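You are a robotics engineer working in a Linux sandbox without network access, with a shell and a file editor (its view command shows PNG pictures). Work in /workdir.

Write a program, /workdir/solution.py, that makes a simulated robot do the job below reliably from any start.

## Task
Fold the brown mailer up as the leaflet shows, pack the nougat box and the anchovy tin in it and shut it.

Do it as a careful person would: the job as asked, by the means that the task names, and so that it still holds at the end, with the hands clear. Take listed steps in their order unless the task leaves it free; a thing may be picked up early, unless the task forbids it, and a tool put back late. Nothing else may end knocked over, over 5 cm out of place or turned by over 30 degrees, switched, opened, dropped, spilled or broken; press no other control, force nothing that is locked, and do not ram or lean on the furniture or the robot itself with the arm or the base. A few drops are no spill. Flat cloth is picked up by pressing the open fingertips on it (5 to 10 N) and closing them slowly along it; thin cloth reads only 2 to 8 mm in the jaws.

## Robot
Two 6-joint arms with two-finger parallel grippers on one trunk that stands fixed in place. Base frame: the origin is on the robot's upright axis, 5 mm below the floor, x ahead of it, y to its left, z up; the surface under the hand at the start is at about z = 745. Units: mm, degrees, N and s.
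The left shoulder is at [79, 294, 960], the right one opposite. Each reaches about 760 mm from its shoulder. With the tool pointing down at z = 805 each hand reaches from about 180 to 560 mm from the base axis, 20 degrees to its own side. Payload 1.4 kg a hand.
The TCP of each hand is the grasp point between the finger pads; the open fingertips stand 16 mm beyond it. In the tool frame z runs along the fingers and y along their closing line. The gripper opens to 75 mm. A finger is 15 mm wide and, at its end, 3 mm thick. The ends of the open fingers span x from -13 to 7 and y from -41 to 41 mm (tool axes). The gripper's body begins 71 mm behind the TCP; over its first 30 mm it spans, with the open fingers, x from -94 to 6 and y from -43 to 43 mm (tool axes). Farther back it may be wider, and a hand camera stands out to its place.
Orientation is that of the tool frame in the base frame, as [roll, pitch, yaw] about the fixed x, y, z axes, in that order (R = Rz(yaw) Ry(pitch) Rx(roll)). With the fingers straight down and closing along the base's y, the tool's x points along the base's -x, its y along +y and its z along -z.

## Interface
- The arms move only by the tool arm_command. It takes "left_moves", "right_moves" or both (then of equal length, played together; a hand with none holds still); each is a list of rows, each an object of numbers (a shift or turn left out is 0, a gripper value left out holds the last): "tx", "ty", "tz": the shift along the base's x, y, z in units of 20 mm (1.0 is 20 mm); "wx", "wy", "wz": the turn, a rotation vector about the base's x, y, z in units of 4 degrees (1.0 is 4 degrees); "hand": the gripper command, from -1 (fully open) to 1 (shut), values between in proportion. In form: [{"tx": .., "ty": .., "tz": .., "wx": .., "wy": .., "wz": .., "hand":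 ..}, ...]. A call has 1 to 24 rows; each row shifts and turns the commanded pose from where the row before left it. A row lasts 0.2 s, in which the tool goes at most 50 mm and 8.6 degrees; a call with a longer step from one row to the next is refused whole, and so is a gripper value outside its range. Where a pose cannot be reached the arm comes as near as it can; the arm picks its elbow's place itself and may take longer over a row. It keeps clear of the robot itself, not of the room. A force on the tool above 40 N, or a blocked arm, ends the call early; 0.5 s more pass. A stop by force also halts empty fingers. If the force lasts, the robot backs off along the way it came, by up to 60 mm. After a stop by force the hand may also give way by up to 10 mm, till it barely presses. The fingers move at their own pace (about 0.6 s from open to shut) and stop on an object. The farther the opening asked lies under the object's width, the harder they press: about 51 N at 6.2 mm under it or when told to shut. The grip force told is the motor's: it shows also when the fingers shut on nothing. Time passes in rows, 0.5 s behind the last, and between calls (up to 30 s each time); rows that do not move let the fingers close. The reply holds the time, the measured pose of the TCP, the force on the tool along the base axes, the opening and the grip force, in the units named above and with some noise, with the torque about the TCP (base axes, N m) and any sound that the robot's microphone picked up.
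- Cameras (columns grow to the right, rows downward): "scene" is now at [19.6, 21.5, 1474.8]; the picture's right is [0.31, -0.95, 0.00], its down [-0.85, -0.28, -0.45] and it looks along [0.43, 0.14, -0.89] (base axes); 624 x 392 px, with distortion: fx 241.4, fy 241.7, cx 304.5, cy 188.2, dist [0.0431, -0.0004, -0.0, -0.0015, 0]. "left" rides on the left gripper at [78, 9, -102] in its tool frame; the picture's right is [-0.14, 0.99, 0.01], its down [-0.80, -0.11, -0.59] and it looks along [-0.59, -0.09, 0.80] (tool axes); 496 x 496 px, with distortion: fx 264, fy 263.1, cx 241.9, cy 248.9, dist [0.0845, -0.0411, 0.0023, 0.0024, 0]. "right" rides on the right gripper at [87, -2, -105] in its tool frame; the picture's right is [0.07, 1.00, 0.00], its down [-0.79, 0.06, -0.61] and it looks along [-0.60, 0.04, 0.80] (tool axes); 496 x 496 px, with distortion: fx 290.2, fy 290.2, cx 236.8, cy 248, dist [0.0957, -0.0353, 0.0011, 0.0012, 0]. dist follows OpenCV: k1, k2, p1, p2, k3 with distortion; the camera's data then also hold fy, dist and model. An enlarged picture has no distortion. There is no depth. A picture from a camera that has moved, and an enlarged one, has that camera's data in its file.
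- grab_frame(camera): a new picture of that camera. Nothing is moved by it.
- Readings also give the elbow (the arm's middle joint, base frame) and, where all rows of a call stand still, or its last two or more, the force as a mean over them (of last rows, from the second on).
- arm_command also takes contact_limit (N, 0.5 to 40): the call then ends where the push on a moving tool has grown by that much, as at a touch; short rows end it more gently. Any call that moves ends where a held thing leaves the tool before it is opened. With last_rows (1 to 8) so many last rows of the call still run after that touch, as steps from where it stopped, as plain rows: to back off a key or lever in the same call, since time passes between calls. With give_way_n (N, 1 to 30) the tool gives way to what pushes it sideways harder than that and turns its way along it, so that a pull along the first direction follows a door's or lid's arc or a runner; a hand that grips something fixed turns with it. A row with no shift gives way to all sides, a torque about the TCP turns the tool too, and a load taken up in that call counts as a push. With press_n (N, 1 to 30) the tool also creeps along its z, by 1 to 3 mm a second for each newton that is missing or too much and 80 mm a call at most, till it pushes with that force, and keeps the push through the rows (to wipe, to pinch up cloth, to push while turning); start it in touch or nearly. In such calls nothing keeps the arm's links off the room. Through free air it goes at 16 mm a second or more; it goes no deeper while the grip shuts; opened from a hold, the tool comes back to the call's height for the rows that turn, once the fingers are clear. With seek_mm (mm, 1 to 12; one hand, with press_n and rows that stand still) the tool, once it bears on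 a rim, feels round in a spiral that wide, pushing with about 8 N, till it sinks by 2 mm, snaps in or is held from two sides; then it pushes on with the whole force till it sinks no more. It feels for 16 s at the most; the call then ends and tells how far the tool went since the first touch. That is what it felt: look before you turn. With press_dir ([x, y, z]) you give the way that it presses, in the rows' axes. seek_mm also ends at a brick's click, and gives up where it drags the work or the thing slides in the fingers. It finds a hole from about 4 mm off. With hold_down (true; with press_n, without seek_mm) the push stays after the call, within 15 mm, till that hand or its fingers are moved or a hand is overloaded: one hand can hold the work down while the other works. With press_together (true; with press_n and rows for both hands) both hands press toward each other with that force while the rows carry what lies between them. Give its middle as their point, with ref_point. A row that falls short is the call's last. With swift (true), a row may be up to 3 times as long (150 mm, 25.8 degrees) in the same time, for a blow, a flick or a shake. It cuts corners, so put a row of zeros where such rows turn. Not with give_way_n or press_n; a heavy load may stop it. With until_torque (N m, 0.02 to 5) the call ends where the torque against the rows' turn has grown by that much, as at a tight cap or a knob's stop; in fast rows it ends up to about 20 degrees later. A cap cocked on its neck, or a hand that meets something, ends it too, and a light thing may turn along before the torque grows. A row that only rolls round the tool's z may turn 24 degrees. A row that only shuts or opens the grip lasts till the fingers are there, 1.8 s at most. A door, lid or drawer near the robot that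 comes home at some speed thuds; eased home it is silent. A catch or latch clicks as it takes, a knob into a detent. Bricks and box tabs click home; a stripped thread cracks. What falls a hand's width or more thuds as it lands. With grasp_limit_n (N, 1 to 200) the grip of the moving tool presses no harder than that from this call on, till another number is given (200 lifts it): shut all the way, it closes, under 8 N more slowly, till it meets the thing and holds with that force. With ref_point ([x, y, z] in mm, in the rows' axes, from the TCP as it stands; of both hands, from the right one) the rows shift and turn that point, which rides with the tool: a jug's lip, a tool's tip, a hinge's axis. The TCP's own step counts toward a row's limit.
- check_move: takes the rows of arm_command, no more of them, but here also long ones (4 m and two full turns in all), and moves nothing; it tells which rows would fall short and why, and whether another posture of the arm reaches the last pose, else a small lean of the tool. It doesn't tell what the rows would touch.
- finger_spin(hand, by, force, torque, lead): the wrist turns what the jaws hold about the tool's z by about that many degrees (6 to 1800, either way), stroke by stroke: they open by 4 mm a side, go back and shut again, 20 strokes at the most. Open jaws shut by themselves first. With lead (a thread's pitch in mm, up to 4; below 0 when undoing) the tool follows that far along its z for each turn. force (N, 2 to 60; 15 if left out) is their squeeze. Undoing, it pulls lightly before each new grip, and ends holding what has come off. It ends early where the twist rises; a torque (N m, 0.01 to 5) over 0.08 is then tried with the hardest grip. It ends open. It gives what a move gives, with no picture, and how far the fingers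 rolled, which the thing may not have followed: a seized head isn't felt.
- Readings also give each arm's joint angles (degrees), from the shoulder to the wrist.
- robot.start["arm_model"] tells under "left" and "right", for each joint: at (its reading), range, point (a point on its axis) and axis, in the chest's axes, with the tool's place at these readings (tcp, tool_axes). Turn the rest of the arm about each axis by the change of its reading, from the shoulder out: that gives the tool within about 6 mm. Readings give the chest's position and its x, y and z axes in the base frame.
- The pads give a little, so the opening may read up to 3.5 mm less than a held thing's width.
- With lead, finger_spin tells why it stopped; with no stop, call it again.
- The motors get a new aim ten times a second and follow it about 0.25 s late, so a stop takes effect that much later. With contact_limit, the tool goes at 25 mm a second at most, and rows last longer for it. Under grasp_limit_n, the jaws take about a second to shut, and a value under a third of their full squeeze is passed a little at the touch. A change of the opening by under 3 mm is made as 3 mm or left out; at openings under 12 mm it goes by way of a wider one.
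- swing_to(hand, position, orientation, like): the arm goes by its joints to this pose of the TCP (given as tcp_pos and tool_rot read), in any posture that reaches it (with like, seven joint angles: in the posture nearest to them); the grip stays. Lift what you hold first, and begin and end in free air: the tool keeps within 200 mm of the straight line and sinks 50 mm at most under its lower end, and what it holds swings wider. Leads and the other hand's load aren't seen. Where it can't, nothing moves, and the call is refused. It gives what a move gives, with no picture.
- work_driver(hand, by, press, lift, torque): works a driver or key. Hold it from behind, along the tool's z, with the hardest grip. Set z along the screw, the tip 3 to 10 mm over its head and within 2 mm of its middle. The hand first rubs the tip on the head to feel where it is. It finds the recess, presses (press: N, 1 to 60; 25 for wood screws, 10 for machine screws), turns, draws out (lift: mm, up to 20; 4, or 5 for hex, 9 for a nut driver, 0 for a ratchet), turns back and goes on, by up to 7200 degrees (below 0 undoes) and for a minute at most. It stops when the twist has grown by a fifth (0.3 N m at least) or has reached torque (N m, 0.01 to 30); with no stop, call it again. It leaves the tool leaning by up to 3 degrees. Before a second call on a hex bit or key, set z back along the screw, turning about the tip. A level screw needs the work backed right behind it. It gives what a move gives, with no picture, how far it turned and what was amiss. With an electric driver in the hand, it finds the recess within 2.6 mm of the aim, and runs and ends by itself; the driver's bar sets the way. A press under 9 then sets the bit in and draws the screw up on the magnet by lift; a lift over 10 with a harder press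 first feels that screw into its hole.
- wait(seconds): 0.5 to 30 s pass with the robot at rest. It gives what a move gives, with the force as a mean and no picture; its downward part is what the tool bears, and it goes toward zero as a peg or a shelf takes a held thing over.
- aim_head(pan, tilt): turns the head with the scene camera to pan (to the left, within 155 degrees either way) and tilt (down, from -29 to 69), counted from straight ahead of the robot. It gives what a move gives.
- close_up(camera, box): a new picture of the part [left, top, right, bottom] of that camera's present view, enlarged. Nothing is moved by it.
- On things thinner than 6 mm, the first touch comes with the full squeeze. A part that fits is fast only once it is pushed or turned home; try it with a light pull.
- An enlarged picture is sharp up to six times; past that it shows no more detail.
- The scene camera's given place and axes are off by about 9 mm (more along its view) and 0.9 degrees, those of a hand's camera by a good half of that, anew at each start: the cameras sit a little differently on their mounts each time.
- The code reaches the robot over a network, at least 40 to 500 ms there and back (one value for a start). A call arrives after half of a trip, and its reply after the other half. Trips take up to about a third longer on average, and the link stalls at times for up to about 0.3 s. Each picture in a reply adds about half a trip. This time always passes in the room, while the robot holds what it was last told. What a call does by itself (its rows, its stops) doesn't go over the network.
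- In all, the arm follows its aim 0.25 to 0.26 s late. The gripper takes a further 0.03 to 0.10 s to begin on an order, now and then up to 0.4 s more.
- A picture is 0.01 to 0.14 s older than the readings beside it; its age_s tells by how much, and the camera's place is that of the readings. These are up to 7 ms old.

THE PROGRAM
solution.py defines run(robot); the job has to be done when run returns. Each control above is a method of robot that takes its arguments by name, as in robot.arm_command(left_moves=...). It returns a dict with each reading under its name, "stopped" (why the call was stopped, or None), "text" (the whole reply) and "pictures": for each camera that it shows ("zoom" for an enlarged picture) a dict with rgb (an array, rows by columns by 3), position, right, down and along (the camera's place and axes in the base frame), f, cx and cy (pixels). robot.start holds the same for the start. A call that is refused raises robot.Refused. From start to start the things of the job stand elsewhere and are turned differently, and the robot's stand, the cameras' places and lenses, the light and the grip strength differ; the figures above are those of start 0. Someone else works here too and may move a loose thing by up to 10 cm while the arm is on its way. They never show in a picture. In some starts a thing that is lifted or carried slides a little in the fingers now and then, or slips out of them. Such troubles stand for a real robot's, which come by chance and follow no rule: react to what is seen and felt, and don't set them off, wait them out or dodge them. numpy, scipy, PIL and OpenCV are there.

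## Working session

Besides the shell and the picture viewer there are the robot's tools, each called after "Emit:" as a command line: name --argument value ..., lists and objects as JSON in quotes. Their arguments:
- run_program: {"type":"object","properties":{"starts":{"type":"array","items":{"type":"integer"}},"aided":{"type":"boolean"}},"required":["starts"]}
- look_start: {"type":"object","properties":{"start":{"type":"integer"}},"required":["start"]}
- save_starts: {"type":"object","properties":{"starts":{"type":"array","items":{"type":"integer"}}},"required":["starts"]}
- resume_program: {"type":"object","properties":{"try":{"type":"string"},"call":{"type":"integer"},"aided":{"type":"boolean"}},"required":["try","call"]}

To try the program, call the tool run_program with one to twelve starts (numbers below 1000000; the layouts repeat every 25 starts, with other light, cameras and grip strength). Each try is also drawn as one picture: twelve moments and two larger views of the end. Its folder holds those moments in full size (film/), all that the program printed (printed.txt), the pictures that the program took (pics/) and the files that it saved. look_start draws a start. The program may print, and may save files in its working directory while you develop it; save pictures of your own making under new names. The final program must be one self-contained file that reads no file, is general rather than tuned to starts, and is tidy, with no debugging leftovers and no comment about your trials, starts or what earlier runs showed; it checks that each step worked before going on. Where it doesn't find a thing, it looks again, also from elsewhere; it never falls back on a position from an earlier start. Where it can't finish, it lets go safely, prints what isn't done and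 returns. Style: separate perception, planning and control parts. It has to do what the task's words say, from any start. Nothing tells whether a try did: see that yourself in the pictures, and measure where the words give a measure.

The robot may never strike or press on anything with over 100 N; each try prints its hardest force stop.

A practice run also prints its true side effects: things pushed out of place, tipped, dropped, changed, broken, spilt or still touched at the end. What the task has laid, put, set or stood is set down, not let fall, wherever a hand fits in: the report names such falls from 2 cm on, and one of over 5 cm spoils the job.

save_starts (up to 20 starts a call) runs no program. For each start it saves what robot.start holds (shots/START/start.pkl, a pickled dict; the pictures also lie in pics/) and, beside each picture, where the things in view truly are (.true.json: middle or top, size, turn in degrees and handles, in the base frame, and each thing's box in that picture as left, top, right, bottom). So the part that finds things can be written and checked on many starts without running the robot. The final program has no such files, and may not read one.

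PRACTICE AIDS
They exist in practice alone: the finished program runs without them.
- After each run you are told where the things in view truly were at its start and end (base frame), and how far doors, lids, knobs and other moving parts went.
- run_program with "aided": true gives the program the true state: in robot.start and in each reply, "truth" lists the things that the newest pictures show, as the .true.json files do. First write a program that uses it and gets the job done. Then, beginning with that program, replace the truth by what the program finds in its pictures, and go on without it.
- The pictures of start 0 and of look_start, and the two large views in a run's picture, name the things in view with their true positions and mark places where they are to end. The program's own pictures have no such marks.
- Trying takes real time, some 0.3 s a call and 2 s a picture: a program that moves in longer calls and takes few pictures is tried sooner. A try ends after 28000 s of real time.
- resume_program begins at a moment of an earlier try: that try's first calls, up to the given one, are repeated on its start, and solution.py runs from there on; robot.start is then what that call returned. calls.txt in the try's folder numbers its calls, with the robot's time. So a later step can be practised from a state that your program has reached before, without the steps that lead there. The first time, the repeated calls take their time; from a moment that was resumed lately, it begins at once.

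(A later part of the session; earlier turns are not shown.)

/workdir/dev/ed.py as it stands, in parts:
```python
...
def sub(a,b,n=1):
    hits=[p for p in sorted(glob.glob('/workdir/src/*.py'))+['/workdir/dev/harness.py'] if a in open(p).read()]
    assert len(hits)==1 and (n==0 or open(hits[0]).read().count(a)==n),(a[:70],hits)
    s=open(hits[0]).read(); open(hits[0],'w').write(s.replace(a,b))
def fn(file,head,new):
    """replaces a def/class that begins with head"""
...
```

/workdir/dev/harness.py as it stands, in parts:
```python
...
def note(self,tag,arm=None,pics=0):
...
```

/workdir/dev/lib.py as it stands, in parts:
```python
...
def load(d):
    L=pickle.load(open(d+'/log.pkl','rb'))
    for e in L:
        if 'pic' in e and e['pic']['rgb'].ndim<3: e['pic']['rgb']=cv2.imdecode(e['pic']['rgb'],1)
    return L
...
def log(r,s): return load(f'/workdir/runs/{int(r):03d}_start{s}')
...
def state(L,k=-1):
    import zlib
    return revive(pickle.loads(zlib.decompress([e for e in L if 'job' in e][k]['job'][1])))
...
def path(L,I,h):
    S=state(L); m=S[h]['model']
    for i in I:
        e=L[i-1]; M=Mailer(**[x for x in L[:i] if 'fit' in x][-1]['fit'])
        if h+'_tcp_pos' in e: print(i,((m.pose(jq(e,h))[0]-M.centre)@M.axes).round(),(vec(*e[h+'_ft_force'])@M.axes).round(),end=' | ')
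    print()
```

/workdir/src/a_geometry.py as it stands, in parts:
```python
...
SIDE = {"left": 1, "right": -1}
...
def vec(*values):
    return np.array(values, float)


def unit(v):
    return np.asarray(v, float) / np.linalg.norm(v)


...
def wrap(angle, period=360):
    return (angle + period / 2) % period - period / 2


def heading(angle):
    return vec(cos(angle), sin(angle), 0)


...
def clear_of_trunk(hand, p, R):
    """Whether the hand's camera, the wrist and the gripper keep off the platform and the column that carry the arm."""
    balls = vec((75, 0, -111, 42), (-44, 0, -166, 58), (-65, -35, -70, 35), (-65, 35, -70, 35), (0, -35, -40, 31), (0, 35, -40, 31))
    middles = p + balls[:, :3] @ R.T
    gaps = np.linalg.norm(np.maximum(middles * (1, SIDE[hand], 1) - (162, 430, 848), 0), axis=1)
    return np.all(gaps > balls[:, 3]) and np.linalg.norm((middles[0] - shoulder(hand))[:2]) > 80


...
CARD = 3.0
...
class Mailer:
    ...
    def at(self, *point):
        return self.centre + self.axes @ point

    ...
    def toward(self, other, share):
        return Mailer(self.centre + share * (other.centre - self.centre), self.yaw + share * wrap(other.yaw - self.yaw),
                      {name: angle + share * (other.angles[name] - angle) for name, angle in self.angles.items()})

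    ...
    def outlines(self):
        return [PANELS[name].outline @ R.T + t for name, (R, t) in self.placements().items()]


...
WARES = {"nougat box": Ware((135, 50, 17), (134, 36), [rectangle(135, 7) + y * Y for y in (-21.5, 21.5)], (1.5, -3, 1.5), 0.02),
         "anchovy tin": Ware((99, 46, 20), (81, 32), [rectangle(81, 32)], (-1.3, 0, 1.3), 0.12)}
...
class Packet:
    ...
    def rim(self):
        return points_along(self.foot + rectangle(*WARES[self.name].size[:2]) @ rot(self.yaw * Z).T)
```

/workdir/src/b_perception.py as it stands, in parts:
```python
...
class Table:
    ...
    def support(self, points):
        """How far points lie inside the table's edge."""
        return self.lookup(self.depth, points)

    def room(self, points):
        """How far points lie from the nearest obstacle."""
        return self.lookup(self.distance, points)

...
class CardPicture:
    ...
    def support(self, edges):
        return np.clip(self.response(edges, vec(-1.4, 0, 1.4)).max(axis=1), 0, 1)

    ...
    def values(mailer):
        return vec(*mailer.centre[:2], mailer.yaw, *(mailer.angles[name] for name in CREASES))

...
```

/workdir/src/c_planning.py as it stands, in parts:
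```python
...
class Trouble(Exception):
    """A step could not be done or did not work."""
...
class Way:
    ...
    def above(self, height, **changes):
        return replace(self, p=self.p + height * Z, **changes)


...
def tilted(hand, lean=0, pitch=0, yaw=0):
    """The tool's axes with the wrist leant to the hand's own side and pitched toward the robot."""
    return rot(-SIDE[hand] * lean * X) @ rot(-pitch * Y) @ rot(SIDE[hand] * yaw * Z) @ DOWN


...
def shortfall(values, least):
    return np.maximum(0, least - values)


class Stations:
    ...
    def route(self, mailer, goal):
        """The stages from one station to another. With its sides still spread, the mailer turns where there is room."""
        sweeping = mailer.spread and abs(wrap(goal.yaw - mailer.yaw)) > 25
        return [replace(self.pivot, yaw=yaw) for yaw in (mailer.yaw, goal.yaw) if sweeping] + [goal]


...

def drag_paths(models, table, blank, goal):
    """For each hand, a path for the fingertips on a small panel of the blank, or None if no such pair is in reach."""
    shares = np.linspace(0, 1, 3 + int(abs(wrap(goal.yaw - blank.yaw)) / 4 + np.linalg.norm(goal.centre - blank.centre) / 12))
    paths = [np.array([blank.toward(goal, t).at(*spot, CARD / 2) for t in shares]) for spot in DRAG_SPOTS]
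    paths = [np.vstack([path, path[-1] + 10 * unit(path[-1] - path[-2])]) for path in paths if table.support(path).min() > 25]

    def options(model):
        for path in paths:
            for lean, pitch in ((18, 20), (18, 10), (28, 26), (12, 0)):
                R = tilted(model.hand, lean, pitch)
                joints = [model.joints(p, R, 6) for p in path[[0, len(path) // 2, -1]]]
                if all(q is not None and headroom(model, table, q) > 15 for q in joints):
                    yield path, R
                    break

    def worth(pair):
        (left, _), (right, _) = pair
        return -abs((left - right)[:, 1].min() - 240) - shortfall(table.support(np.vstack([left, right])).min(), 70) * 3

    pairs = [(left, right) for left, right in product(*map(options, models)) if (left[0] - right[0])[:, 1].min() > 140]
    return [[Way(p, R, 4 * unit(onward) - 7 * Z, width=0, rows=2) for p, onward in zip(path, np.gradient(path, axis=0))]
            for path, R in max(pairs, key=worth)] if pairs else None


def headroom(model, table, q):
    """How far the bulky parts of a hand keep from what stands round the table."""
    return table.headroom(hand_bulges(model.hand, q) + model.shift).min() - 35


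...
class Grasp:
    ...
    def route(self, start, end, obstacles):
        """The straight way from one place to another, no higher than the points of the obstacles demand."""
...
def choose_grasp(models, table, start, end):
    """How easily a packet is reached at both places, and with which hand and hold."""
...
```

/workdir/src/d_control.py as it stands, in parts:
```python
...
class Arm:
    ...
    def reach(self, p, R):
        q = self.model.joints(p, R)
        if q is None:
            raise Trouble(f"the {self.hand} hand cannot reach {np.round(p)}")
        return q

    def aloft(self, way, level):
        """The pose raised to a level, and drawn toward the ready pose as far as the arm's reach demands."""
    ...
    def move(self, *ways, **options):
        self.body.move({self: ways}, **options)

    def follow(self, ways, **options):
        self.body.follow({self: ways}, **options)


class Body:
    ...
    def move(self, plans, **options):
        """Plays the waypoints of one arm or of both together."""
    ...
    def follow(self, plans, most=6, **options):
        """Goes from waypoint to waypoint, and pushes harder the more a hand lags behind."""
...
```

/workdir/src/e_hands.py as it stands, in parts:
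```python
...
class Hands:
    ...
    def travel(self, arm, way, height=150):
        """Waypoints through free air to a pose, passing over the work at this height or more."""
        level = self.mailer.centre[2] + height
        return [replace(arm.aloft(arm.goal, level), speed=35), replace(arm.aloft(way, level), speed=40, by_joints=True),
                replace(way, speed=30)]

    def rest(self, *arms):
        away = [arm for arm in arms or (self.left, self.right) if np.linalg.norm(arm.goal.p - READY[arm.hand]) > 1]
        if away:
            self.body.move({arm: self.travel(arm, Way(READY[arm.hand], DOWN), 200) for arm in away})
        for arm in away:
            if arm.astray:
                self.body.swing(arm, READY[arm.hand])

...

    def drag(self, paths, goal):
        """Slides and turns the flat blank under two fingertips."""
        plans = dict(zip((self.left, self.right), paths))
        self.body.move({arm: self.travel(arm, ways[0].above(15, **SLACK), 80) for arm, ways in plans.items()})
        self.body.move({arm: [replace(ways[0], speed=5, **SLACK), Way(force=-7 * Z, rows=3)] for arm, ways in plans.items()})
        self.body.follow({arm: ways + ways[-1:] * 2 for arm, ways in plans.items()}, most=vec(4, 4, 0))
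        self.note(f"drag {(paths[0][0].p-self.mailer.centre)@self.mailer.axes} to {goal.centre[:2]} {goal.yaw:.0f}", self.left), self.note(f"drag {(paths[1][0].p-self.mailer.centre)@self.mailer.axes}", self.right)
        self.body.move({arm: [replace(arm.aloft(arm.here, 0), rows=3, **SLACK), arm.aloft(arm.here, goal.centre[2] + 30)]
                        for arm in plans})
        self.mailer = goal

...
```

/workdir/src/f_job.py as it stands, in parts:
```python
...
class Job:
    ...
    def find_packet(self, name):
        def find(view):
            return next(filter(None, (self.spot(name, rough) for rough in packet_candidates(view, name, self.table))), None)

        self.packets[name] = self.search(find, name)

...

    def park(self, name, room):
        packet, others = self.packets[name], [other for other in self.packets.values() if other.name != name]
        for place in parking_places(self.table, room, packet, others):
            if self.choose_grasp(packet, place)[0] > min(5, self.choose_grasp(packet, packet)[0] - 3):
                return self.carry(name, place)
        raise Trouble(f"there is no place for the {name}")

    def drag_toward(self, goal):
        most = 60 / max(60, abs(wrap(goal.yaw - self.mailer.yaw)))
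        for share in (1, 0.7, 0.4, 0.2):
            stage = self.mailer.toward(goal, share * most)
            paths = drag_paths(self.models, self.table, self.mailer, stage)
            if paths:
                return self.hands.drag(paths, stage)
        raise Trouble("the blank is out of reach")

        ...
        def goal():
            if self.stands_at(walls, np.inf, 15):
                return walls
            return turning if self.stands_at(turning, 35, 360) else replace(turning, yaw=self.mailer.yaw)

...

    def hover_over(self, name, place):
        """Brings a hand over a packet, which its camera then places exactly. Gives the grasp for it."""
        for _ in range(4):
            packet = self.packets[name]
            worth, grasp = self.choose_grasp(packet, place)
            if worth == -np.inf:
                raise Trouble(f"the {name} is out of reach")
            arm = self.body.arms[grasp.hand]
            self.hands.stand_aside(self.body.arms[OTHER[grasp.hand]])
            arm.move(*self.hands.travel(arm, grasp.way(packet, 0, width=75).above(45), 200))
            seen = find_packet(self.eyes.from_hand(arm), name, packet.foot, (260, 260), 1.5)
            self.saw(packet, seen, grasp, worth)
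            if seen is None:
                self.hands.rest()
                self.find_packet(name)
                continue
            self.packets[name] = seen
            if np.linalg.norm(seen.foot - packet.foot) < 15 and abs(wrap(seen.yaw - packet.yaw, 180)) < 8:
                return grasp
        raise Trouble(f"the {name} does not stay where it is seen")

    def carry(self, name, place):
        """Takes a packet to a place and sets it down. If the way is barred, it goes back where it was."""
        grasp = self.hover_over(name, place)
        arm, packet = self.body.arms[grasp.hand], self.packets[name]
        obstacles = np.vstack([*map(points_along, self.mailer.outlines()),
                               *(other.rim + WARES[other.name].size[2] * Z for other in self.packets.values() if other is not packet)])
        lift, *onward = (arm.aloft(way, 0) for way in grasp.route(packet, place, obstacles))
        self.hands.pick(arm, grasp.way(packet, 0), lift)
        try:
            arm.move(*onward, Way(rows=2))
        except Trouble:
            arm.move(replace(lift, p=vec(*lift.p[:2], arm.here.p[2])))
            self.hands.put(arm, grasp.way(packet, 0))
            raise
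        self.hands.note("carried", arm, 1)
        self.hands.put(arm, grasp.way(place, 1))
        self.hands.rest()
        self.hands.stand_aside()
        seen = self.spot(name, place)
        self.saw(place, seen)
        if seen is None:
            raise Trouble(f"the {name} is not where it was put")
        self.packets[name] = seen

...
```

```bash
cd /workdir && cat src/a_geometry.py dev/harness.py
```

```text
"""Folds the brown mailer, packs the nougat box and the anchovy tin in it and shuts it.

Lengths are in mm, angles in degrees, forces in N and torques in N m.
The parts are: geometry and models, perception, planning, control, and the job itself.
"""
import re
from contextlib import suppress
from dataclasses import dataclass, field, replace
from itertools import product

import cv2
import numpy as np
from scipy import ndimage
from scipy.optimize import least_squares
from scipy.spatial import cKDTree
from scipy.spatial.transform import Rotation

# ======================================================================================
# Geometry and models
# ======================================================================================

X, Y, Z = np.eye(3)
DOWN = np.diag([-1.0, 1.0, -1.0])
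SIDE = {"left": 1, "right": -1}
OTHER = {"left": "right", "right": "left"}


def vec(*values):
    return np.array(values, float)


def unit(v):
    return np.asarray(v, float) / np.linalg.norm(v)


def sin(angle):
    return np.sin(np.radians(angle))


def cos(angle):
    return np.cos(np.radians(angle))


def atan2(y, x):
    return np.degrees(np.arctan2(y, x))


def wrap(angle, period=360):
    return (angle + period / 2) % period - period / 2


def heading(angle):
    return vec(cos(angle), sin(angle), 0)


def rot(vector):
    """The rotation matrix of a rotation vector."""
    return cv2.Rodrigues(np.radians(np.asarray(vector, float)))[0]


def rotvec(matrix):
    return np.degrees(Rotation.from_matrix(matrix).as_rotvec())


def rectangle(length, width):
    return np.array([(x * length / 2, y * width / 2, 0) for x, y in ((1, 1), (-1, 1), (-1, -1), (1, -1))])


def points_along(corners):
    return np.linspace(corners, np.roll(corners, -1, 0), 3, endpoint=False, axis=1).reshape(-1, 3)


def tool_frame(along, closing):
    """The tool's axes for fingers that point along one direction and close along another."""
    return np.column_stack([np.cross(closing, along), closing, along])


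# --- The arm: yaw, shoulder, elbow, wrist pitch, wrist swing, roll.

JOINT_LOW = vec(-140, -88, 20, -88, -88, -118)
JOINT_HIGH = vec(140, 118, 175, 88, 88, 118)
JOINT_STIFFNESS = vec(80, 80, 80, 10, 10, 10)  # N m per radian
JOINT_FRICTION = vec(0.36, 1.2, 0.85, 0.65, 0.65, 0.53)  # how far a joint trails its command
JOINT_SAG = vec(0, 0.2, 0.2, 0, 0, 0)
LINK_FLEX = vec(0.5, 0.45, 0.6, -0.35)  # how far the middle joints give under the arm's weight, unseen by the motors
FINGERTIP = vec(0, 0, 16)  # from the TCP, in tool axes


def shoulder(hand):
    return vec(60, 300 * SIDE[hand], 960)


def arm_chain(hand, q):
    """The TCP's place and axes, and each joint's place and axis."""
    links = ((Z, 0, vec(20, 0, 0)), (Y, 0, vec(0, 0, 264)), (Y, -90, vec(245, 0, 60)),
             (Y, -90, vec(0, 0, -74)), (X, 0, vec(0, 0, 0)), (Z, 0, vec(-44, 0, -166.3)))
    p, R, joints = shoulder(hand), np.eye(3), []
    for angle, (axis, zero, link) in zip(q, links):
        joints.append((p, R @ axis))
        R = R @ rot(axis * (angle + zero))
        p = p + R @ link
    return p, R @ DOWN, joints


def forward(hand, q):
    return arm_chain(hand, q)[:2]


def inverse(hand, p, R):
    """The joint angles for a pose of the TCP."""
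    wrist = p - R @ vec(44, 0, 166.3) - shoulder(hand)
    yaw = atan2(wrist[1], wrist[0])
    back = rot(-yaw * Z)
    m = back @ R @ DOWN
    pitch, roll = atan2(m[0, 2], m[2, 2]), atan2(m[1, 0], m[1, 1])
    swing = atan2(-m[1, 2], np.hypot(m[1, 0], m[1, 1]))
    out, _, up = back @ wrist + rot(pitch * Y) @ vec(0, 0, 74) - vec(20, 0, 0)
    upper, fore = 264, np.hypot(245, 60)
    bend = np.degrees(np.arccos(np.clip((out**2 + up**2 - upper**2 - fore**2) / (2 * upper * fore), -1, 1)))
    lift = atan2(out, up) - atan2(fore * sin(bend), upper + fore * cos(bend))
    elbow = bend + atan2(60, 245)
    return vec(yaw, lift, elbow, pitch + 180 - lift - elbow, swing, roll)


def jacobian(hand, q):
    """Its transpose turns a force and torque at the fingertips into joint torques."""
    p, R, joints = arm_chain(hand, q)
    tip = p + R @ FINGERTIP
    return np.array([np.r_[np.cross(axis, tip - at) / 1000, axis] for at, axis in joints]).T


def hand_bulges(hand, q):
    """The middles of balls, about 35 mm in radius, round the wrist's motor and the corners of the gripper's body."""
    p, R, joints = arm_chain(hand, q)
    wrist, swing_axis = joints[4]
    return np.vstack([wrist + 75 * swing_axis, p + vec((-65, -35, -70), (-65, 35, -70), (70, 0, -114)) @ R.T])


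def clear_of_trunk(hand, p, R):
    """Whether the hand's camera, the wrist and the gripper keep off the platform and the column that carry the arm."""
    balls = vec((75, 0, -111, 42), (-44, 0, -166, 58), (-65, -35, -70, 35), (-65, 35, -70, 35), (0, -35, -40, 31), (0, 35, -40, 31))
    middles = p + balls[:, :3] @ R.T
    gaps = np.linalg.norm(np.maximum(middles * (1, SIDE[hand], 1) - (162, 430, 848), 0), axis=1)
    return np.all(gaps > balls[:, 3]) and np.linalg.norm((middles[0] - shoulder(hand))[:2]) > 80


@dataclass
class ArmModel:
    """Where the fingertips truly are for given motor readings."""
    hand: str
    offsets: np.ndarray = field(default_factory=lambda: np.zeros(6))
    shift: np.ndarray = field(default_factory=lambda: np.zeros(3))
    flex: np.ndarray = field(default_factory=lambda: np.zeros(4))  # beyond the usual
    mount: np.ndarray = field(default_factory=lambda: np.zeros(6))  # of the hand's camera

    def joint_error(self, q):
        pitch = q[1] + q[2] + q[3]
        wrist = sin(pitch) * (74 + 90 * cos(q[4]))
        fore = 479 * sin(q[1] + q[2] - 13.8) + wrist
        weight = vec((792 * sin(q[1]) + fore) / 1000, fore / 500, wrist / 160, cos(pitch) * sin(q[4]))
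        return self.offsets + np.r_[0, (LINK_FLEX + self.flex) * weight, 0]

    def pose(self, q):
        p, R = forward(self.hand, q + self.joint_error(q))
        return p + self.shift + R @ FINGERTIP, R

    def joints(self, p, R, margin=1.5):
        """The readings that put the fingertips there, or None if that is out of reach."""
        tcp = p - self.shift - R @ FINGERTIP
        true = inverse(self.hand, tcp, R)
        q = true - self.offsets
        for _ in range(2):
            q = true - self.joint_error(q)
        within = np.all(q > JOINT_LOW + margin) and np.all(q < JOINT_HIGH - margin) and clear_of_trunk(self.hand, tcp - 3 * margin * X, R)
        return q if within and np.linalg.norm(self.pose(q)[0] - p) < 1 else None


# --- The mailer. In the flat blank x runs along the box and y toward the lid.

CARD = 3.0


@dataclass
class Panel:
    parent: str
    crease: np.ndarray  # a point on the crease that joins it to its parent
    outward: np.ndarray
    outline: np.ndarray

    def __post_init__(self):
        self.axis = np.cross(self.outward, Z)


def mailer_panels():
    def panel(parent, crease, outward, outline, mirror=(1, 1)):
        flip = vec(*mirror, 1)
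        points = np.array([(x, y, 0.0) for x, y in outline]) * flip
        return Panel(parent, vec(*crease, 0) * flip, outward * flip, points[::mirror[0] * mirror[1]])

    def both_x(half):
        return half + [(-x, y) for x, y in reversed(half) if x]

    def both_y(half):
        return half + [(x, -y) for x, y in reversed(half)]

    notch = [(11 * cos(a), 115 - 11 * sin(a)) for a in (0, 30, 60, 90)]
    corner = [(53.1 + 24 * cos(a), 250.3 + 24 * sin(a)) for a in (0, 22.5, 45, 67.5, 90)]
    ear = [(90, 57.2), (136, 57.2), (139, 61), (139, 97.3), (115, 111.1), (90, 113.2)]
    wing = [(81.7, 117.9), (89.7, 119.2), (96, 121.8), (107, 128.8), (116, 137.7), (124, 147.9),
            (133.2, 162), (133.2, 195.1), (81.7, 212.5)]
    inner = both_y([(161, -51), (219, -48.3), (219, -38.5), (221.7, -37.2), (221.7, -20), (219, -18.2)])
    panels = {
        "base": panel(None, (0, 0), Y, both_x([(93.2, -54), (93.2, 54)])),
        "front wall": panel("base", (0, 54), Y, both_x([(90, 54), (90, 115)] + notch), (1, -1)),
        "back wall": panel("base", (0, 54), Y, both_x([(90, 54), (90, 115)])),
        "lid": panel("back wall", (0, 115), Y, both_x([(81.7, 115), (81.7, 219.7)])),
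        "tuck": panel("lid", (0, 219.7), Y, both_x([(77.1, 219.7)] + corner)),
    }
    for side in SIDE:
        mirror = (-SIDE[side], 1)
        panels.update({
            f"{side} front ear": panel("front wall", (90, 85), X, ear, (mirror[0], -1)),
            f"{side} back ear": panel("back wall", (90, 85), X, ear, mirror),
            f"{side} outer wall": panel("base", (93.2, 0), X, both_y([(93.2, -55.3), (154.3, -55.3)]), mirror),
            f"{side} wall top": panel(f"{side} outer wall", (154.3, 0), X, both_y([(154.3, -51.2), (161, -51)]), mirror),
            f"{side} inner wall": panel(f"{side} wall top", (161, 0), X, inner, mirror),
            f"{side} lid wing": panel("lid", (81.7, 165), X, wing, mirror),
        })
    return panels


PANELS = mailer_panels()
CREASES = list(PANELS)[1:]
LEAST_ANGLE = {name: -90 if name == "lid" or "ear" in name else -30 if name == "tuck" else 0 for name in CREASES}


def carried_by(crease):
    """The panels that turn with a crease."""
    return [crease] + [name for child in CREASES if PANELS[child].parent == crease for name in carried_by(child)]


@dataclass
class Mailer:
    """The middle of the base panel, its turn on the table and the angle of every crease."""
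    centre: np.ndarray
    yaw: float
    angles: dict = field(default_factory=lambda: dict.fromkeys(CREASES, 0.0))

    @property
    def axes(self):
        return rot(self.yaw * Z)

    @property
    def spread(self):
        """Whether its sides are still to be rolled in."""
        return self.angles["right outer wall"] < 80

    def at(self, *point):
        return self.centre + self.axes @ point

    def folded(self, angles):
        return replace(self, angles={**self.angles, **angles})

    def toward(self, other, share):
        return Mailer(self.centre + share * (other.centre - self.centre), self.yaw + share * wrap(other.yaw - self.yaw),
                      {name: angle + share * (other.angles[name] - angle) for name, angle in self.angles.items()})

    def placements(self):
        """The turn and shift that take each panel from the flat blank to where it is."""
        placed = {"base": (self.axes, self.centre)}
        for name in CREASES:
            panel = PANELS[name]
            R, t = placed[panel.parent]
            turned = R @ rot(panel.axis * self.angles[name])
            placed[name] = turned, t + (R - turned) @ panel.crease
        return placed

    def placement(self, name):
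        return self.placements()[name]

    def outlines(self):
        return [PANELS[name].outline @ R.T + t for name, (R, t) in self.placements().items()]


# --- The goods

@dataclass
class Ware:
    """A kind of packet, known by the coloured marks and the label on its top."""
    size: tuple
    label: tuple
    marks: list
    hue: tuple  # weights of red, green and blue under which the marks stand out from table and card
    variation: float  # of its size


WARES = {"nougat box": Ware((135, 50, 17), (134, 36), [rectangle(135, 7) + y * Y for y in (-21.5, 21.5)], (1.5, -3, 1.5), 0.02),
         "anchovy tin": Ware((99, 46, 20), (81, 32), [rectangle(81, 32)], (-1.3, 0, 1.3), 0.12)}


@dataclass
class Packet:
    name: str
    foot: np.ndarray  # the middle of its underside
    yaw: float

    @property
    def rim(self):
        return points_along(self.foot + rectangle(*WARES[self.name].size[:2]) @ rot(self.yaw * Z).T)





import pickle, sys, time, traceback, zlib
np.set_printoptions(precision=1, suppress=True, linewidth=220)
PICS=True; UPTO=99; RESUME=None
class Tap:
    """logs all calls"""
    def __init__(s,robot): s.r=robot; s.start=robot.start; s.Refused=robot.Refused; s.log=[]; s.truth={}; s.last=robot.start; s.tag=None; s.dry=hasattr(type(robot),'put'); s.step=0; s.shown={}
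    def __getattr__(s,n):
        def f(**k):
            r=getattr(s.r,n)(**k); e={a:b for a,b in r.items() if a!='pictures'}; e['call']=n; e['kw']=k; e['step']=s.step
            if 'left_tcp_pos' in r: s.last=r
            if n in('grab_frame','close_up'):
                s.truth={t['name'].replace('brown mailer ','').replace(' flap',''):t for t in r.get('truth',[]) or []}
                p=dict(r['pictures']['zoom' if n=='close_up' else k['camera']]); p['cam']=k['camera']; p['tag']=f"{len(s.log)+1}{k['camera'][0]}_{s.tag or ''}"; e['pic']=p; e['state']={a:b for a,b in s.last.items() if a not in('pictures','text','truth')}
            if n=='arm_command':
                odd=[l for l in r['text'].split('\n') if l and not l.startswith(('time_s','left_','right_','chest','head','left joints','right joints','stops so far'))]
                if odd: print('NOTE',len(s.log)+1,re.sub(r'\(the readings.*?\)|; the commanded pose.*?one|, approached as far as the arm can','',str(odd))[:130],[f.name for f in traceback.extract_stack() if f.name not in('f','call','move','follow','<lambda>')][-2:])
            s.log.append(e); return r
        return f
def short(k): return ''.join(w[0] for w in k.split())
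def tidy(s): print(' '.join(s.replace('[ ','[').replace('[ ','[').split()))
def note(self,tag,arm=None,pics=0):
    t=self.body.robot; s=f'. {tag} #{len(t.log)+1} t{t.last["time_s"]:.0f}'
    h,g=arm.here,arm.goal; s+=f' {arm.hand[0]} e{(h.p-g.p).round().astype(int)} F{arm.load[:3].round().astype(int)} w{arm.opening}'
    if pics and PICS:
        T={}
        for c in [arm.hand] if pics==1 else SIDE: t.tag=tag; t.grab_frame(camera=c); T.update(t.truth)
        t.tag=None; m=T.get('brown mailer')
        if m: s+=' | %d %d %d'%(*m['centre'][:2],m['yaw'])+(f" tilt{m['tilt']}" if m['tilt'] else '')
        new={k:v['now'] for k,v in sorted(T.items()) if 'now' in v and abs(v['now']-t.shown.get(k,0))>=1.5}; t.shown.update(new)
        s+=' '+' '.join(f"{short(k)}={v:.0f}" for k,v in new.items())
    tidy(s)
Hands.note=note
Hands.trace=lambda s,x: print(x,end='' if x.endswith('\n') else ' ') if x.endswith('\n') else None
def seen(j,M,q,pic):
    t=j.body.robot; T=t.truth; t.log[-1]['fit']=dict(vars(M)); t.log[-1]['mount']=j.eyes.mount.copy(); t.log[-1]['guesses']=(dict(vars(j.hands.mailer)),dict(vars(j.mailer)),set(j.locked)); t.log[-1]['pic']['tag']+='look'
    s=f'LOOK #{len(t.log)} t{t.last["time_s"]:.0f} q{q:.2f} {M.centre[0]:.0f} {M.centre[1]:.0f} {M.yaw:.0f}'; m=T.get('brown mailer')
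    if m: s+=' (%+.0f %+.0f %+.0f %+.0f)'%(*(M.centre-m['centre']),wrap(M.yaw-m['yaw']))+(f" tilt{m['tilt']}" if m['tilt'] else '')
    for n in CREASES:
        off=n in T and abs(M.angles[n]-T[n]['now'])
        if abs(M.angles[n]-j.mailer.angles[n])>(1 if n in('front wall','back wall') else 4) or off>8 and n not in j.locked: s+=f' {short(n)}={M.angles[n]:.0f}'+(f"({T[n]['now']:.0f})" if off>1.5 else '')
    tidy(s)
def saw(j,a,b,grasp=None,worth=0):
    t=j.body.robot; m=t.truth.get(a.name); t.log[-1]['pic']['tag']+='saw'
    tidy(f"SAW #{len(t.log)} {a.name[:3]} {a.foot} {a.yaw:.0f} -> {b and ((b.foot-a.foot)[:2].round(1).tolist(),round(wrap(b.yaw-a.yaw,180)))} c{find_packet.contrast:.2f} true {m and (m['centre'],m['yaw'],m['tilt'])} "+(f"{grasp.hand} p{grasp.pitch} {np.round(grasp.yaws)} w{worth:.0f}" if grasp else ''))
Job.seen=seen; Job.saw=saw
def plain(o):
    if type(o).__name__ in('ArmModel','Mailer','Packet','Table','Stations','Grid','View'): return ('@',type(o).__name__,plain(vars(o)))
    if isinstance(o,dict): return {k:plain(v) for k,v in o.items()}
    if isinstance(o,(list,tuple)): return [plain(v) for v in o]
    return o.copy() if isinstance(o,(np.ndarray,set)) else o
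def revive(o):
    if isinstance(o,tuple): c=globals()[o[1]]; x=c.__new__(c); x.__dict__.update(revive(o[2])); return x
    if isinstance(o,dict): return {k:revive(v) for k,v in o.items()}
    return [revive(v) for v in o] if isinstance(o,list) else o
def parts(j): return dict(job=j,body=j.body,eyes=j.eyes,hands=j.hands,**j.body.arms)
def snapshot(j):
    if j.eyes.frame: j.eyes.frame.rgb=np.zeros(j.eyes.frame.rgb.shape,'u1')
    return zlib.compress(pickle.dumps({n:plain({k:v for k,v in vars(o).items() if k not in('body','eyes','hands','left','right','robot','readings','arms')}) for n,o in parts(j).items()}))
def go(j):
    t=j.body.robot; first=0
    if RESUME:
        first,blob=RESUME
        for n,d in pickle.loads(zlib.decompress(blob)).items(): vars(parts(j)[n]).update(revive(d))
    for i,(name,step) in list(enumerate(j.steps()))[first:UPTO]:
        if t.log: t.wait(seconds=.5); t.log[-1]['job']=(i,snapshot(j))
        t.step=i; print(f'== {i} {name} #{len(t.log)} t{t.last["time_s"]:.0f} cpu{time.process_time():.0f}',flush=True); step()
    t.wait(seconds=.5); t.log[-1]['job']=(i+1,snapshot(j)); print('DONE')
def run(robot):
    so=sys.stdout; sys.stdout=open('out.txt','w'); t=Tap(robot)
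    try: go(Job(t))
    except Exception: print("EXC",repr(sys.exc_info()[1]),[f"{f.name}:{f.lineno}" for f in traceback.extract_tb(sys.exc_info()[2])[2:]])
    finally:
        sys.stdout.close(); sys.stdout=so
        for e in t.log:
            if 'pic' in e: e['pic']['rgb']=cv2.imencode('.jpg',np.asarray(e['pic']['rgb']),[cv2.IMWRITE_JPEG_QUALITY,96 if 'fit' in e or e['step']<2 or 'saw' in e['pic']['tag'] else 75,cv2.IMWRITE_JPEG_SAMPLING_FACTOR,cv2.IMWRITE_JPEG_SAMPLING_FACTOR_444])[1]
        pickle.dump(t.log,open('log.pkl','wb'))
def stop_at(tag):
    def n(self,t,*a):
        note(self,t,*a)
        if t==tag: raise SystemError
    Hands.note=n
```

```bash
cd /workdir && cat dev/chk.py && python3 dev/chk.py | head -40; grep -n "class Table" -A75 src/b_perception.py
```

```text
import sys; sys.path.insert(0,'/workdir/dev')
from lib import *
import collections
O=pickle.load(open('/workdir/runs/086_start4713/chk.pkl','rb'))
G=collections.defaultdict(list)
for x,y,z,yaw,pitch,t in O: G[y,yaw,pitch,z].append((x,t))
def mine(y,yaw,pitch,z):
    R=rot(yaw*Z)@rot(-pitch*Y)@DOWN
    for x in range(310,140,-1):
        if not clear_of_trunk('right',vec(x,y,z)-R@FINGERTIP,R): return x
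    return 0
rows=collections.defaultdict(str)
for (y,yaw,pitch,z),v in G.items():
    ok=[x for x,t in v if 'every row' in t]; bad=[(x,t) for x,t in v if 'every row' not in t]
    why=max(bad)[1] if bad else ''
    rows[yaw,pitch]+=(' |' if z==730 else '')+f" {min(ok or [999]):.0f}{'b' if 'body' in why else 'J' if why else ''}({mine(y,yaw,pitch,z)})"
for k,v in rows.items(): print(k,v)
(270, 15)  | 225b(228) 225b(228) 228b(228) | 225b(232) 225b(232) 225b(228) | 295J(232) 295J(232) 295J(228) | 185b(214) 185b(214) 152(214)
(270, 0)  | 225b(228) 225b(228) 228b(228) | 225b(232) 225b(232) 228b(228) | 225b(232) 225b(232) 228b(228) | 185b(203) 152(196) 152(0)
(270, 29)  | 225b(232) 225b(231) 228b(228) | 225b(232) 225b(231) 225b(228) | 999J(232) 999J(231) 999J(228) | 225b(225) 225b(225) 228b(225)
(300, 15)  | 248b(256) 248b(256) 228b(230) | 248b(256) 248b(256) 228b(230) | 248b(256) 248b(256) 228b(230) | 248b(256) 248b(256) 162b(226)
(300, 0)  | 225b(240) 220b(233) 220b(223) | 225b(240) 220b(233) 220b(223) | 225b(240) 220b(233) 220b(223) | 225b(240) 152(233) 152(153)
(330, 0)  | 250b(267) 185b(261) 152(209) | 250b(267) 198b(261) 198b(210) | 250b(267) 198b(261) 198b(210) | 245b(267) 152(261) 152(173)
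(0, 0)  | 258b(278) 170b(271) 170b(193) | 258b(278) 205b(271) 215b(215) | 258b(278) 178b(271) 170b(193) | 170b(246) 170b(192) 170b(192)
(90, 15)  | 268J(232) 268J(232) 268J(228) | 225b(232) 225b(232) 225b(228) | 225b(232) 225b(232) 228b(228) | 999J(232) 999J(232) 999J(0)
(60, 8)  | 225b(227) 225b(227) 225b(227) | 225b(249) 225b(248) 225b(227) | 225b(249) 225b(248) 225b(227) | 212b(206) 212b(206) 210b(206)
(240, 15)  | 250b(247) 250b(247) 235b(216) | 999J(247) 999J(247) 999J(216) | 999J(247) 999J(247) 999J(216) | 212b(214) 212b(214) 212b(214)
169:class Table:
170-    """The speckled top: how far it reaches, and what stands on it or beside it."""
171-
172-    def __init__(self, views, mailer):
173-        self.height = mailer.centre[2] - CARD / 2
174-        self.grid = grid = Grid(vec(470, 0, self.height), (780, 1400), 5)
175-        speckle, brown = np.zeros((2, *grid.points.shape[:2]), np.float32)
176-        for view in views:
177-            light = view.rgb.mean(axis=2)
178-            shown = view.shows(view.project(grid.points))
179-            speckle[shown] = grid.picture(view, ndimage.median_filter(blur(abs(blur(light, 1) - blur(light, 2.5)), 1), 13))[shown]
180-            brown[shown] = grid.picture(view, tint(blur(view.rgb, 2), 0, 2))[shown]
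181-        blank = grow(grid.mask(mailer.outlines()), 3)
182-        ring = grow(blank, 6) & ~blank
183-        level = speckle / np.median(speckle[ring])
184-        bare = (level > 0.5) & (level < 2.3) & (abs(brown - np.median(brown[ring])) < 0.13)
185-        parts, _ = ndimage.label(grow(~grow(~(bare | blank), 4), 4))
186-        self.open = parts == np.bincount(parts[blank]).argmax()
187-        hull = cv2.convexHull(np.argwhere(grow(~grow(~self.open | blank, 3), 3))[:, ::-1].astype(np.int32))
188-        self.top = fill(np.zeros(blank.shape, np.uint8), [hull], 1) > 0
189-        self.depth = self.signed_distance(self.top)
190-        spots = grid.points[self.open]
191-        self.backward = min(map(heading, range(-45, 46)), key=lambda direction: np.ptp(spots @ direction))
192-        self.back = max(spots @ self.backward)
193-        self.clear_of([])
194-
195-    def signed_distance(self, mask):
196-        return self.grid.cell * np.float32(ndimage.distance_transform_edt(mask) - ndimage.distance_transform_edt(~mask))
197-
198-    def clear_of(self, packets):
199-        """Takes all that is not open table, save these packets and the air in front of the table, for an obstacle."""
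200-        self.open |= grow(self.grid.mask([packet.rim for packet in packets]), 5)
201-        in_front = np.cumsum(self.depth > 40, axis=1) == 0
202-        in_front &= ~in_front[:, -1:] & (self.grid.points[..., 0] > 110)
203-        self.distance = self.signed_distance(~grow(~grow(self.open | in_front, 6), 6))
204-
205-    def lookup(self, image, points):
206-        return ndimage.map_coordinates(image, self.grid.pixels(np.atleast_2d(points)).T[::-1], order=1, mode="nearest").T
207-
208-    def support(self, points):
209-        """How far points lie inside the table's edge."""
210-        return self.lookup(self.depth, points)
211-
212-    def room(self, points):
213-        """How far points lie from the nearest obstacle."""
214-        return self.lookup(self.distance, points)
215-
216-    def headroom(self, points):
217-        """The same for points in the air. The leaflet leans away, but a sill juts out over the table's back edge."""
218-        return np.minimum(self.room(points) + 0.45 * (points[..., 2] - self.height), self.back - points @ self.backward - 30)
219-
220-
221-# --- The mailer's edges in a picture
222-
223-class Blank:
224-    """Points along the panels' outlines, and a raster that tells which panel lies where."""
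225-    grid = Grid(vec(0, 80, 0), (470, 420), 0.5)
226-
227-    def __init__(self):
228-        self.labels = np.full(self.grid.points.shape[:2], -1, np.int32)
229-        rows = []
230-        for index, panel in enumerate(PANELS.values()):
231-            self.labels[self.grid.mask([panel.outline])] = index
232-            for a, b in zip(panel.outline, np.roll(panel.outline, -1, 0)):
233-                count = int(np.linalg.norm(b - a) / 4.5)
234-                rows += [(index, a + (i + 0.5) / count * (b - a), np.cross(unit(b - a), Z)) for i in range(count)]
235-        self.panel, self.point, self.normal = map(np.array, zip(*rows))
236-        neighbour = self.label_at(self.point + 0.8 * self.normal)
237-        self.crease = np.where(neighbour < 0, 0, np.maximum(neighbour, self.panel))  # 0 for a cut edge
238-        self.carries = np.array([[name in carried_by(crease) for crease in CREASES] for name in PANELS])
239-
240-    def label_at(self, points):
241-        x, y = np.moveaxis(np.clip(self.grid.pixels(points) + 0.5, 0, vec(*self.labels.shape[::-1]) - 1).astype(int), -1, 0)
242-        return self.labels[y, x]
243-
244-
```

```bash
cd /workdir && cat dev/lib.py dev/ed.py; ls dev; ls runs | tail -60 | tr '\n' ' '
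```

```text
import sys,glob,pickle,time,os
sys.path.insert(0,'/workdir/dev'); from mont import mont
for _f in sorted(glob.glob('/workdir/src/*.py')): exec(compile(open(_f).read(),_f,'exec'))
np.set_printoptions(precision=1, suppress=True, linewidth=220)
def load(d):
    L=pickle.load(open(d+'/log.pkl','rb'))
    for e in L:
        if 'pic' in e and e['pic']['rgb'].ndim<3: e['pic']['rgb']=cv2.imdecode(e['pic']['rgb'],1)
    return L
def logs(r): return {int(d.split('start')[-1]):load(d) for d in sorted(glob.glob(f'/workdir/runs/{r}*'))}
def log(r,s): return load(f'/workdir/runs/{int(r):03d}_start{s}')
def revive(o):
    if isinstance(o,tuple): c=globals()[o[1]]; x=c.__new__(c); x.__dict__.update(revive(o[2])); return x
    if isinstance(o,dict): return {k:revive(v) for k,v in o.items()}
    return [revive(v) for v in o] if isinstance(o,list) else o
def state(L,k=-1):
    import zlib
    return revive(pickle.loads(zlib.decompress([e for e in L if 'job' in e][k]['job'][1])))
def pics(L): return {e['pic']['tag']:e for e in L if 'pic' in e}
def truth(L):
    T={}
    for e in L:
        for t in e.get('truth') or []: T[t['name'].replace('brown mailer ','').replace(' flap','')]=t
    return T
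def true_mailer(T,old=None,z=None):
    m=T['brown mailer']; M=Mailer(vec(*m['centre'][:2],z or (m['centre'][2]+sum(m['foot_top_z']))/3),m['yaw'],dict(old.angles) if old else dict.fromkeys(CREASES,0.))
    for n in CREASES:
        if n in T: M.angles[n]=T[n]['now']
    return M
def draw(pic,M,k=1):
    im=cv2.resize(np.uint8(pic.view.rgb.clip(0,255)),None,fx=k,fy=k,interpolation=cv2.INTER_CUBIC); e=pic.edges(M); s=pic.support(e)
    for u,f,o,w in zip(e.pixel,e.fluted,e.outer,s): cv2.circle(im,tuple(np.int32(((u+.5)*k-.5)*16).tolist()),16,(255,0,0) if w<.5 else (0,255,255) if f else (0,255,0) if o else (255,255,255),-1,shift=4)
    return im
def short(k): return ''.join(w[0] for w in k.split())
def jq(e,h): return inverse(h,vec(*e[h+'_tcp_pos']),Rotation.from_euler('xyz',e[h+'_tool_rot'],degrees=True).as_matrix())
def show(L,I,h):
    for i in I:
        e=L[i-1]
        if h+'_tcp_pos' in e: q=jq(e,h); print(i,e['call'][:5],e['time_s'],vec(*e[h+'_tcp_pos']).round(),q.round(),'F',e[h+'_ft_force'],'w',e[h+'_grip_width'],e[h+'_grip_force'],'motor',hand_bulges(h,q)[0].round(),e.get('heard') or '')
def path(L,I,h):
    S=state(L); m=S[h]['model']
    for i in I:
        e=L[i-1]; M=Mailer(**[x for x in L[:i] if 'fit' in x][-1]['fit'])
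        if h+'_tcp_pos' in e: print(i,((m.pose(jq(e,h))[0]-M.centre)@M.axes).round(),(vec(*e[h+'_ft_force'])@M.axes).round(),end=' | ')
    print()
import glob
def sub(a,b,n=1):
    hits=[p for p in sorted(glob.glob('/workdir/src/*.py'))+['/workdir/dev/harness.py'] if a in open(p).read()]
    assert len(hits)==1 and (n==0 or open(hits[0]).read().count(a)==n),(a[:70],hits)
    s=open(hits[0]).read(); open(hits[0],'w').write(s.replace(a,b))
def fn(file,head,new):
    """replaces a def/class that begins with head"""
    p=glob.glob(f'/workdir/src/{file}*')[0]; L=open(p).read().split('\n'); I=[i for i,l in enumerate(L) if l.lstrip().startswith(head)]; assert len(I)==1,(head,I)
    i=I[0]; ind=len(L[i])-len(L[i].lstrip()); j=i+1
    while j<len(L) and (not L[j].strip() or len(L[j])-len(L[j].lstrip())>ind): j+=1
    if new:
        while not L[j-1].strip(): j-=1
    open(p,'w').write('\n'.join(L[:i]+(new.strip('\n').split('\n') if new else [])+L[j:]))
all0.png
all1.png
an1.py
an2.py
an3.py
an4.py
an5.py
an6.py
an7.py
an8.py
b.sh
base0.py
blank.png
cal.pkl
calls.py
chk.py
clicks.py
ctl0.py
dry.py
dry2.py
ed.py
exp
feas.py
final.sh
flat0.py
geo.py
harness.py
harness_old.py
kin0.py
leaf.png
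leafc.py
lib.py
lint.py
m.png
mont.py
o.sh
pm.py
rect.py
rolls.py
rolls2.py
rolls3.py
s.sh
summ.py
t1.py
t10.py
t2.py
t3.py
t4.py
t5.py
t6.py
t7.py
t8.py
t9.py
tip.py
top.py
top2.py
v.py
walls.py
071_start1103 071_start1206 071_start1310 071_start1413 071_start1516 071_start1607 071_start1712 071_start1819 071_start1924 072_start1103 072_start1206 073_start1206 074_start1206 075_start1103 075_start1206 075_start2000 075_start2102 075_start2204 075_start2305 075_start2408 075_start2509 076_start2000 077_start2000 078_start2000 079_start1206 079_start2000 079_start2102 079_start2305 079_start77 079_start84 079_start92 079_start99 080_start84 081_start3011 081_start3114 081_start3215 081_start3318 081_start3420 081_start3521 081_start84 081_start99 082_start4001 082_start4103 082_start4204 082_start4307 082_start4408 082_start4510 082_start4612 082_start4713 082_start4816 082_start4919 082_start5022 082_start5123 083_start4204 083_start4713 083_start4919 083_start5022 084_start4204 085_start4919 086_start4713 
```

```bash
cd /workdir && cat > dev/chk2.py <<'E'
import sys; sys.path.insert(0,'/workdir/dev')
from lib import *
import collections
for d in sorted(glob.glob('/workdir/runs/0[678]*/log.pkl')):
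    L=pickle.load(open(d,'rb')); bad=collections.Counter()
    for e in L:
        for h in SIDE:
            if h+'_tcp_pos' in e:
                p=vec(*e[h+'_tcp_pos']); R=Rotation.from_euler('xyz',e[h+'_tool_rot'],degrees=True).as_matrix()
                if not clear_of_trunk(h,p-4.5*X,R): bad[e['step'],h]+=1
    if bad: print(d[14:-8],dict(bad))
E
python3 dev/chk2.py
```

```text
(no output)
```

```bash
cd /workdir && cat > /tmp/e.py <<'E'
exec(open('/workdir/dev/ed.py').read())
fn('c','def drag_paths','''
def sliding(model, table, path, attitudes=((18, 20), (18, 10), (28, 26), (12, 0))):
    """Waypoints for shut fingertips that press on something and slide it along a path, or None if that is out of reach."""
    path = np.vstack([path, path[-1] + 10 * unit(path[-1] - path[-2])])
    for R in (tilted(model.hand, *attitude) for attitude in attitudes):
        joints = [model.joints(p, R, 6) for p in path[[0, len(path) // 2, -1]]]
        if all(q is not None and headroom(model, table, q) > 15 for q in joints):
            return [Way(p, R, 4 * unit(onward) - 7 * Z, width=0, rows=2) for p, onward in zip(path, np.gradient(path, axis=0))]
    return None


def plan_drag(models, table, blank, goal):
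    """For each hand, waypoints on a small panel of the blank, or None if no such pair is in reach."""
    shares = np.linspace(0, 1, 3 + int(abs(wrap(goal.yaw - blank.yaw)) / 4 + np.linalg.norm(goal.centre - blank.centre) / 12))
    paths = [np.array([blank.toward(goal, t).at(*spot, CARD / 2) for t in shares]) for spot in DRAG_SPOTS]

    def options(model):
        return filter(None, [sliding(model, table, path) for path in paths if table.support(path).min() > 25])

    def apart(pair):
        return min((left.p - right.p)[1] for left, right in zip(*pair))

    def worth(pair):
        return -abs(apart(pair) - 240) - 3 * shortfall(table.support([way.p for ways in pair for way in ways]).min(), 70)

    pairs = [pair for pair in product(*map(options, models)) if apart(pair) > 140]
    return dict(zip(SIDE, max(pairs, key=worth))) if pairs else None
''')
sub('''@dataclass
class Grip:''','''def plan_nudge(models, table, packet, obstacles):
    """Waypoints for one hand that slides a packet to the nearest free place where it is easy to grasp, or None."""
    top = WARES[packet.name].size[2] * Z
    for least, distance, direction in product((8, 0), (45, 70, 100), range(0, 360, 20)):
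        short, place = (replace(packet, foot=packet.foot + reach * heading(direction)) for reach in (distance - 25, distance))
        free = min(table.support(place.rim).min() + 15, table.room(place.rim).min(), cKDTree(obstacles[:, :2]).query(place.rim[:, :2])[0].min())
        if free > 20 and all(choose_grasp(models, table, end, end)[0] > least for end in (short, place)):
            for model in models:
                ways = sliding(model, table, np.linspace(packet.foot, place.foot, distance // 10) + top, ((12, 0), (0, -25), (0, 35)))
                if ways:
                    return {model.hand: ways}
    return None


@dataclass
class Grip:''')
fn('e','def drag(','''
    def slide(self, plan):
        """Slides and turns what lies flat on the table, under the fingertips of one hand or of both."""
        plans = {self.body.arms[hand]: ways for hand, ways in plan.items()}
        self.body.move({arm: self.travel(arm, ways[0].above(15, **SLACK), 80) for arm, ways in plans.items()})
        self.body.move({arm: [replace(ways[0], speed=5, **SLACK), Way(force=-7 * Z, rows=3)] for arm, ways in plans.items()})
        self.body.follow({arm: ways + ways[-1:] * 2 for arm, ways in plans.items()}, most=vec(4, 4, 0))
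        self.note(f"slid {[w[-1].p.round().tolist() for w in plan.values()]}", list(plans)[0])
        self.body.move({arm: [replace(arm.aloft(arm.here, 0), rows=3, **SLACK), arm.aloft(arm.here, ways[0].p[2] + 30)]
                        for arm, ways in plans.items()})
''')
sub('''            paths = drag_paths(self.models, self.table, self.mailer, stage)
            if paths:
                return self.hands.drag(paths, stage)
''','''            plan = plan_drag(self.models, self.table, self.mailer, stage)
            if plan:
                self.hands.slide(plan)
                self.hands.mailer = stage
                return
''')
sub('''    def hover_over(self, name, place):''','''    def obstacles(self, name):
        """Points on all that a packet has to keep off."""
        return np.vstack([*map(points_along, self.mailer.outlines()),
                          *(other.rim + WARES[other.name].size[2] * Z for other in self.packets.values() if other.name != name)])

    def bring_within_reach(self, name):
        """Slides a packet that lies where no hand can grasp it to where one can."""
        for _ in range(3):
            packet = self.packets[name]
            if self.choose_grasp(packet, packet)[0] > -np.inf:
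                return
            plan = plan_nudge(self.models, self.table, packet, self.obstacles(name))
            if not plan:
                raise Trouble(f"the {name} is out of reach")
            self.hands.slide(plan, 200)
            self.hands.rest()
            self.find_packet(name)

    def hover_over(self, name, place):''')
sub('''        for _ in range(4):
            packet = self.packets[name]
            worth,''','''        for _ in range(4):
            self.bring_within_reach(name)
            packet = self.packets[name]
            worth,''')
sub('''        obstacles = np.vstack([*map(points_along, self.mailer.outlines()),
                               *(other.rim + WARES[other.name].size[2] * Z for other in self.packets.values() if other is not packet)])
        lift, *onward = (arm.aloft(way, 0) for way in grasp.route(packet, place, obstacles))''','''        lift, *onward = (arm.aloft(way, 0) for way in grasp.route(packet, place, self.obstacles(name)))''')
sub('''    def park(self, name, room):
''','''    def park(self, name, room):
        self.bring_within_reach(name)
''')
sub('def slide(self, plan):','def slide(self, plan, height=80):')
sub('ways[0].above(15, **SLACK), 80)','ways[0].above(15, **SLACK), height)')
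E
python3 /tmp/e.py && cat > dev/t11.py <<'E'
import sys; sys.path.insert(0,'/workdir/dev')
from lib import *
L=pickle.load(open('/workdir/runs/083_start4713/log.pkl','rb')); S=state(L,9)
J=S['job']; models=[S[h]['model'] for h in SIDE]; T=J['table']; M=J['mailer']
print(M.centre,M.yaw,J['packets'])
for x,y,yaw in [(205,-406,87),(200,-300,60),(190,-250,100),(230,-350,10),(215,-200,90),(215,300,90),(620,-300,90),(640,-200,20),(600,-450,40),(660,-300,0),(300,-520,0),(350,-560,90)]:
    P=Packet('nougat box',vec(x,y,T.height),yaw); t=time.time()
    w=choose_grasp(models,T,P,P)[0]; ob=np.vstack([*map(points_along,M.outlines())])
    pl=plan_nudge(models,T,P,ob) if w==-np.inf else None
    print(x,y,yaw,'sup',T.support(P.foot),'room',T.room(P.rim).min().round(),round(w,1),pl and [(h,w[0].p,w[-1].p,w[0].R[:,2]) for h,w in pl.items()],round(time.time()-t,1))
E
python3 dev/t11.py
```

```text
[413.4  11.3 736. ] -0.4518690451640619 {'nougat box': Packet(name='nougat box', foot=array([ 293. , -422.5,  734.5]), yaw=np.int64(89)), 'anchovy tin': Packet(name='anchovy tin', foot=array([551. , 407.5, 734.5]), yaw=np.int64(0))}
205 -406 87 sup [45.] room 67.0 -inf [('right', array([ 205. , -406. ,  751.5]), array([ 245. , -336.7,  751.5]), array([-0.4,  0. , -0.9]))] 0.2
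200 -300 60 sup [30.] room 35.0 -inf [('right', array([ 200. , -300. ,  751.5]), array([ 280. , -300. ,  751.5]), array([-0.4,  0. , -0.9]))] 0.1
190 -250 100 sup [20.] room 44.0 -inf [('right', array([ 190. , -250. ,  751.5]), array([ 270. , -250. ,  751.5]), array([-0.4,  0. , -0.9]))] 0.1
230 -350 10 sup [65.] room 49.0 -inf None 0.5
215 -200 90 sup [40.] room 80.0 -inf [('right', array([ 215. , -200. ,  751.5]), array([ 270. , -200. ,  751.5]), array([-0.4,  0. , -0.9]))] 0.0
215 300 90 sup [-60.2] room 80.0 -inf None 0.0
620 -300 90 sup [-21.2] room -140.0 -inf None 0.0
640 -200 20 sup [32.] room -30.0 -15.2 None 0.0
600 -450 40 sup [-101.2] room -220.0 -68.9 None 0.0
660 -300 0 sup [-49.5] room -120.0 -27.8 None 0.0
300 -520 0 sup [85.1] room -36.0 11.6 None 0.0
350 -560 90 sup [21.2] room -42.0 -5.7 None 0.0
```

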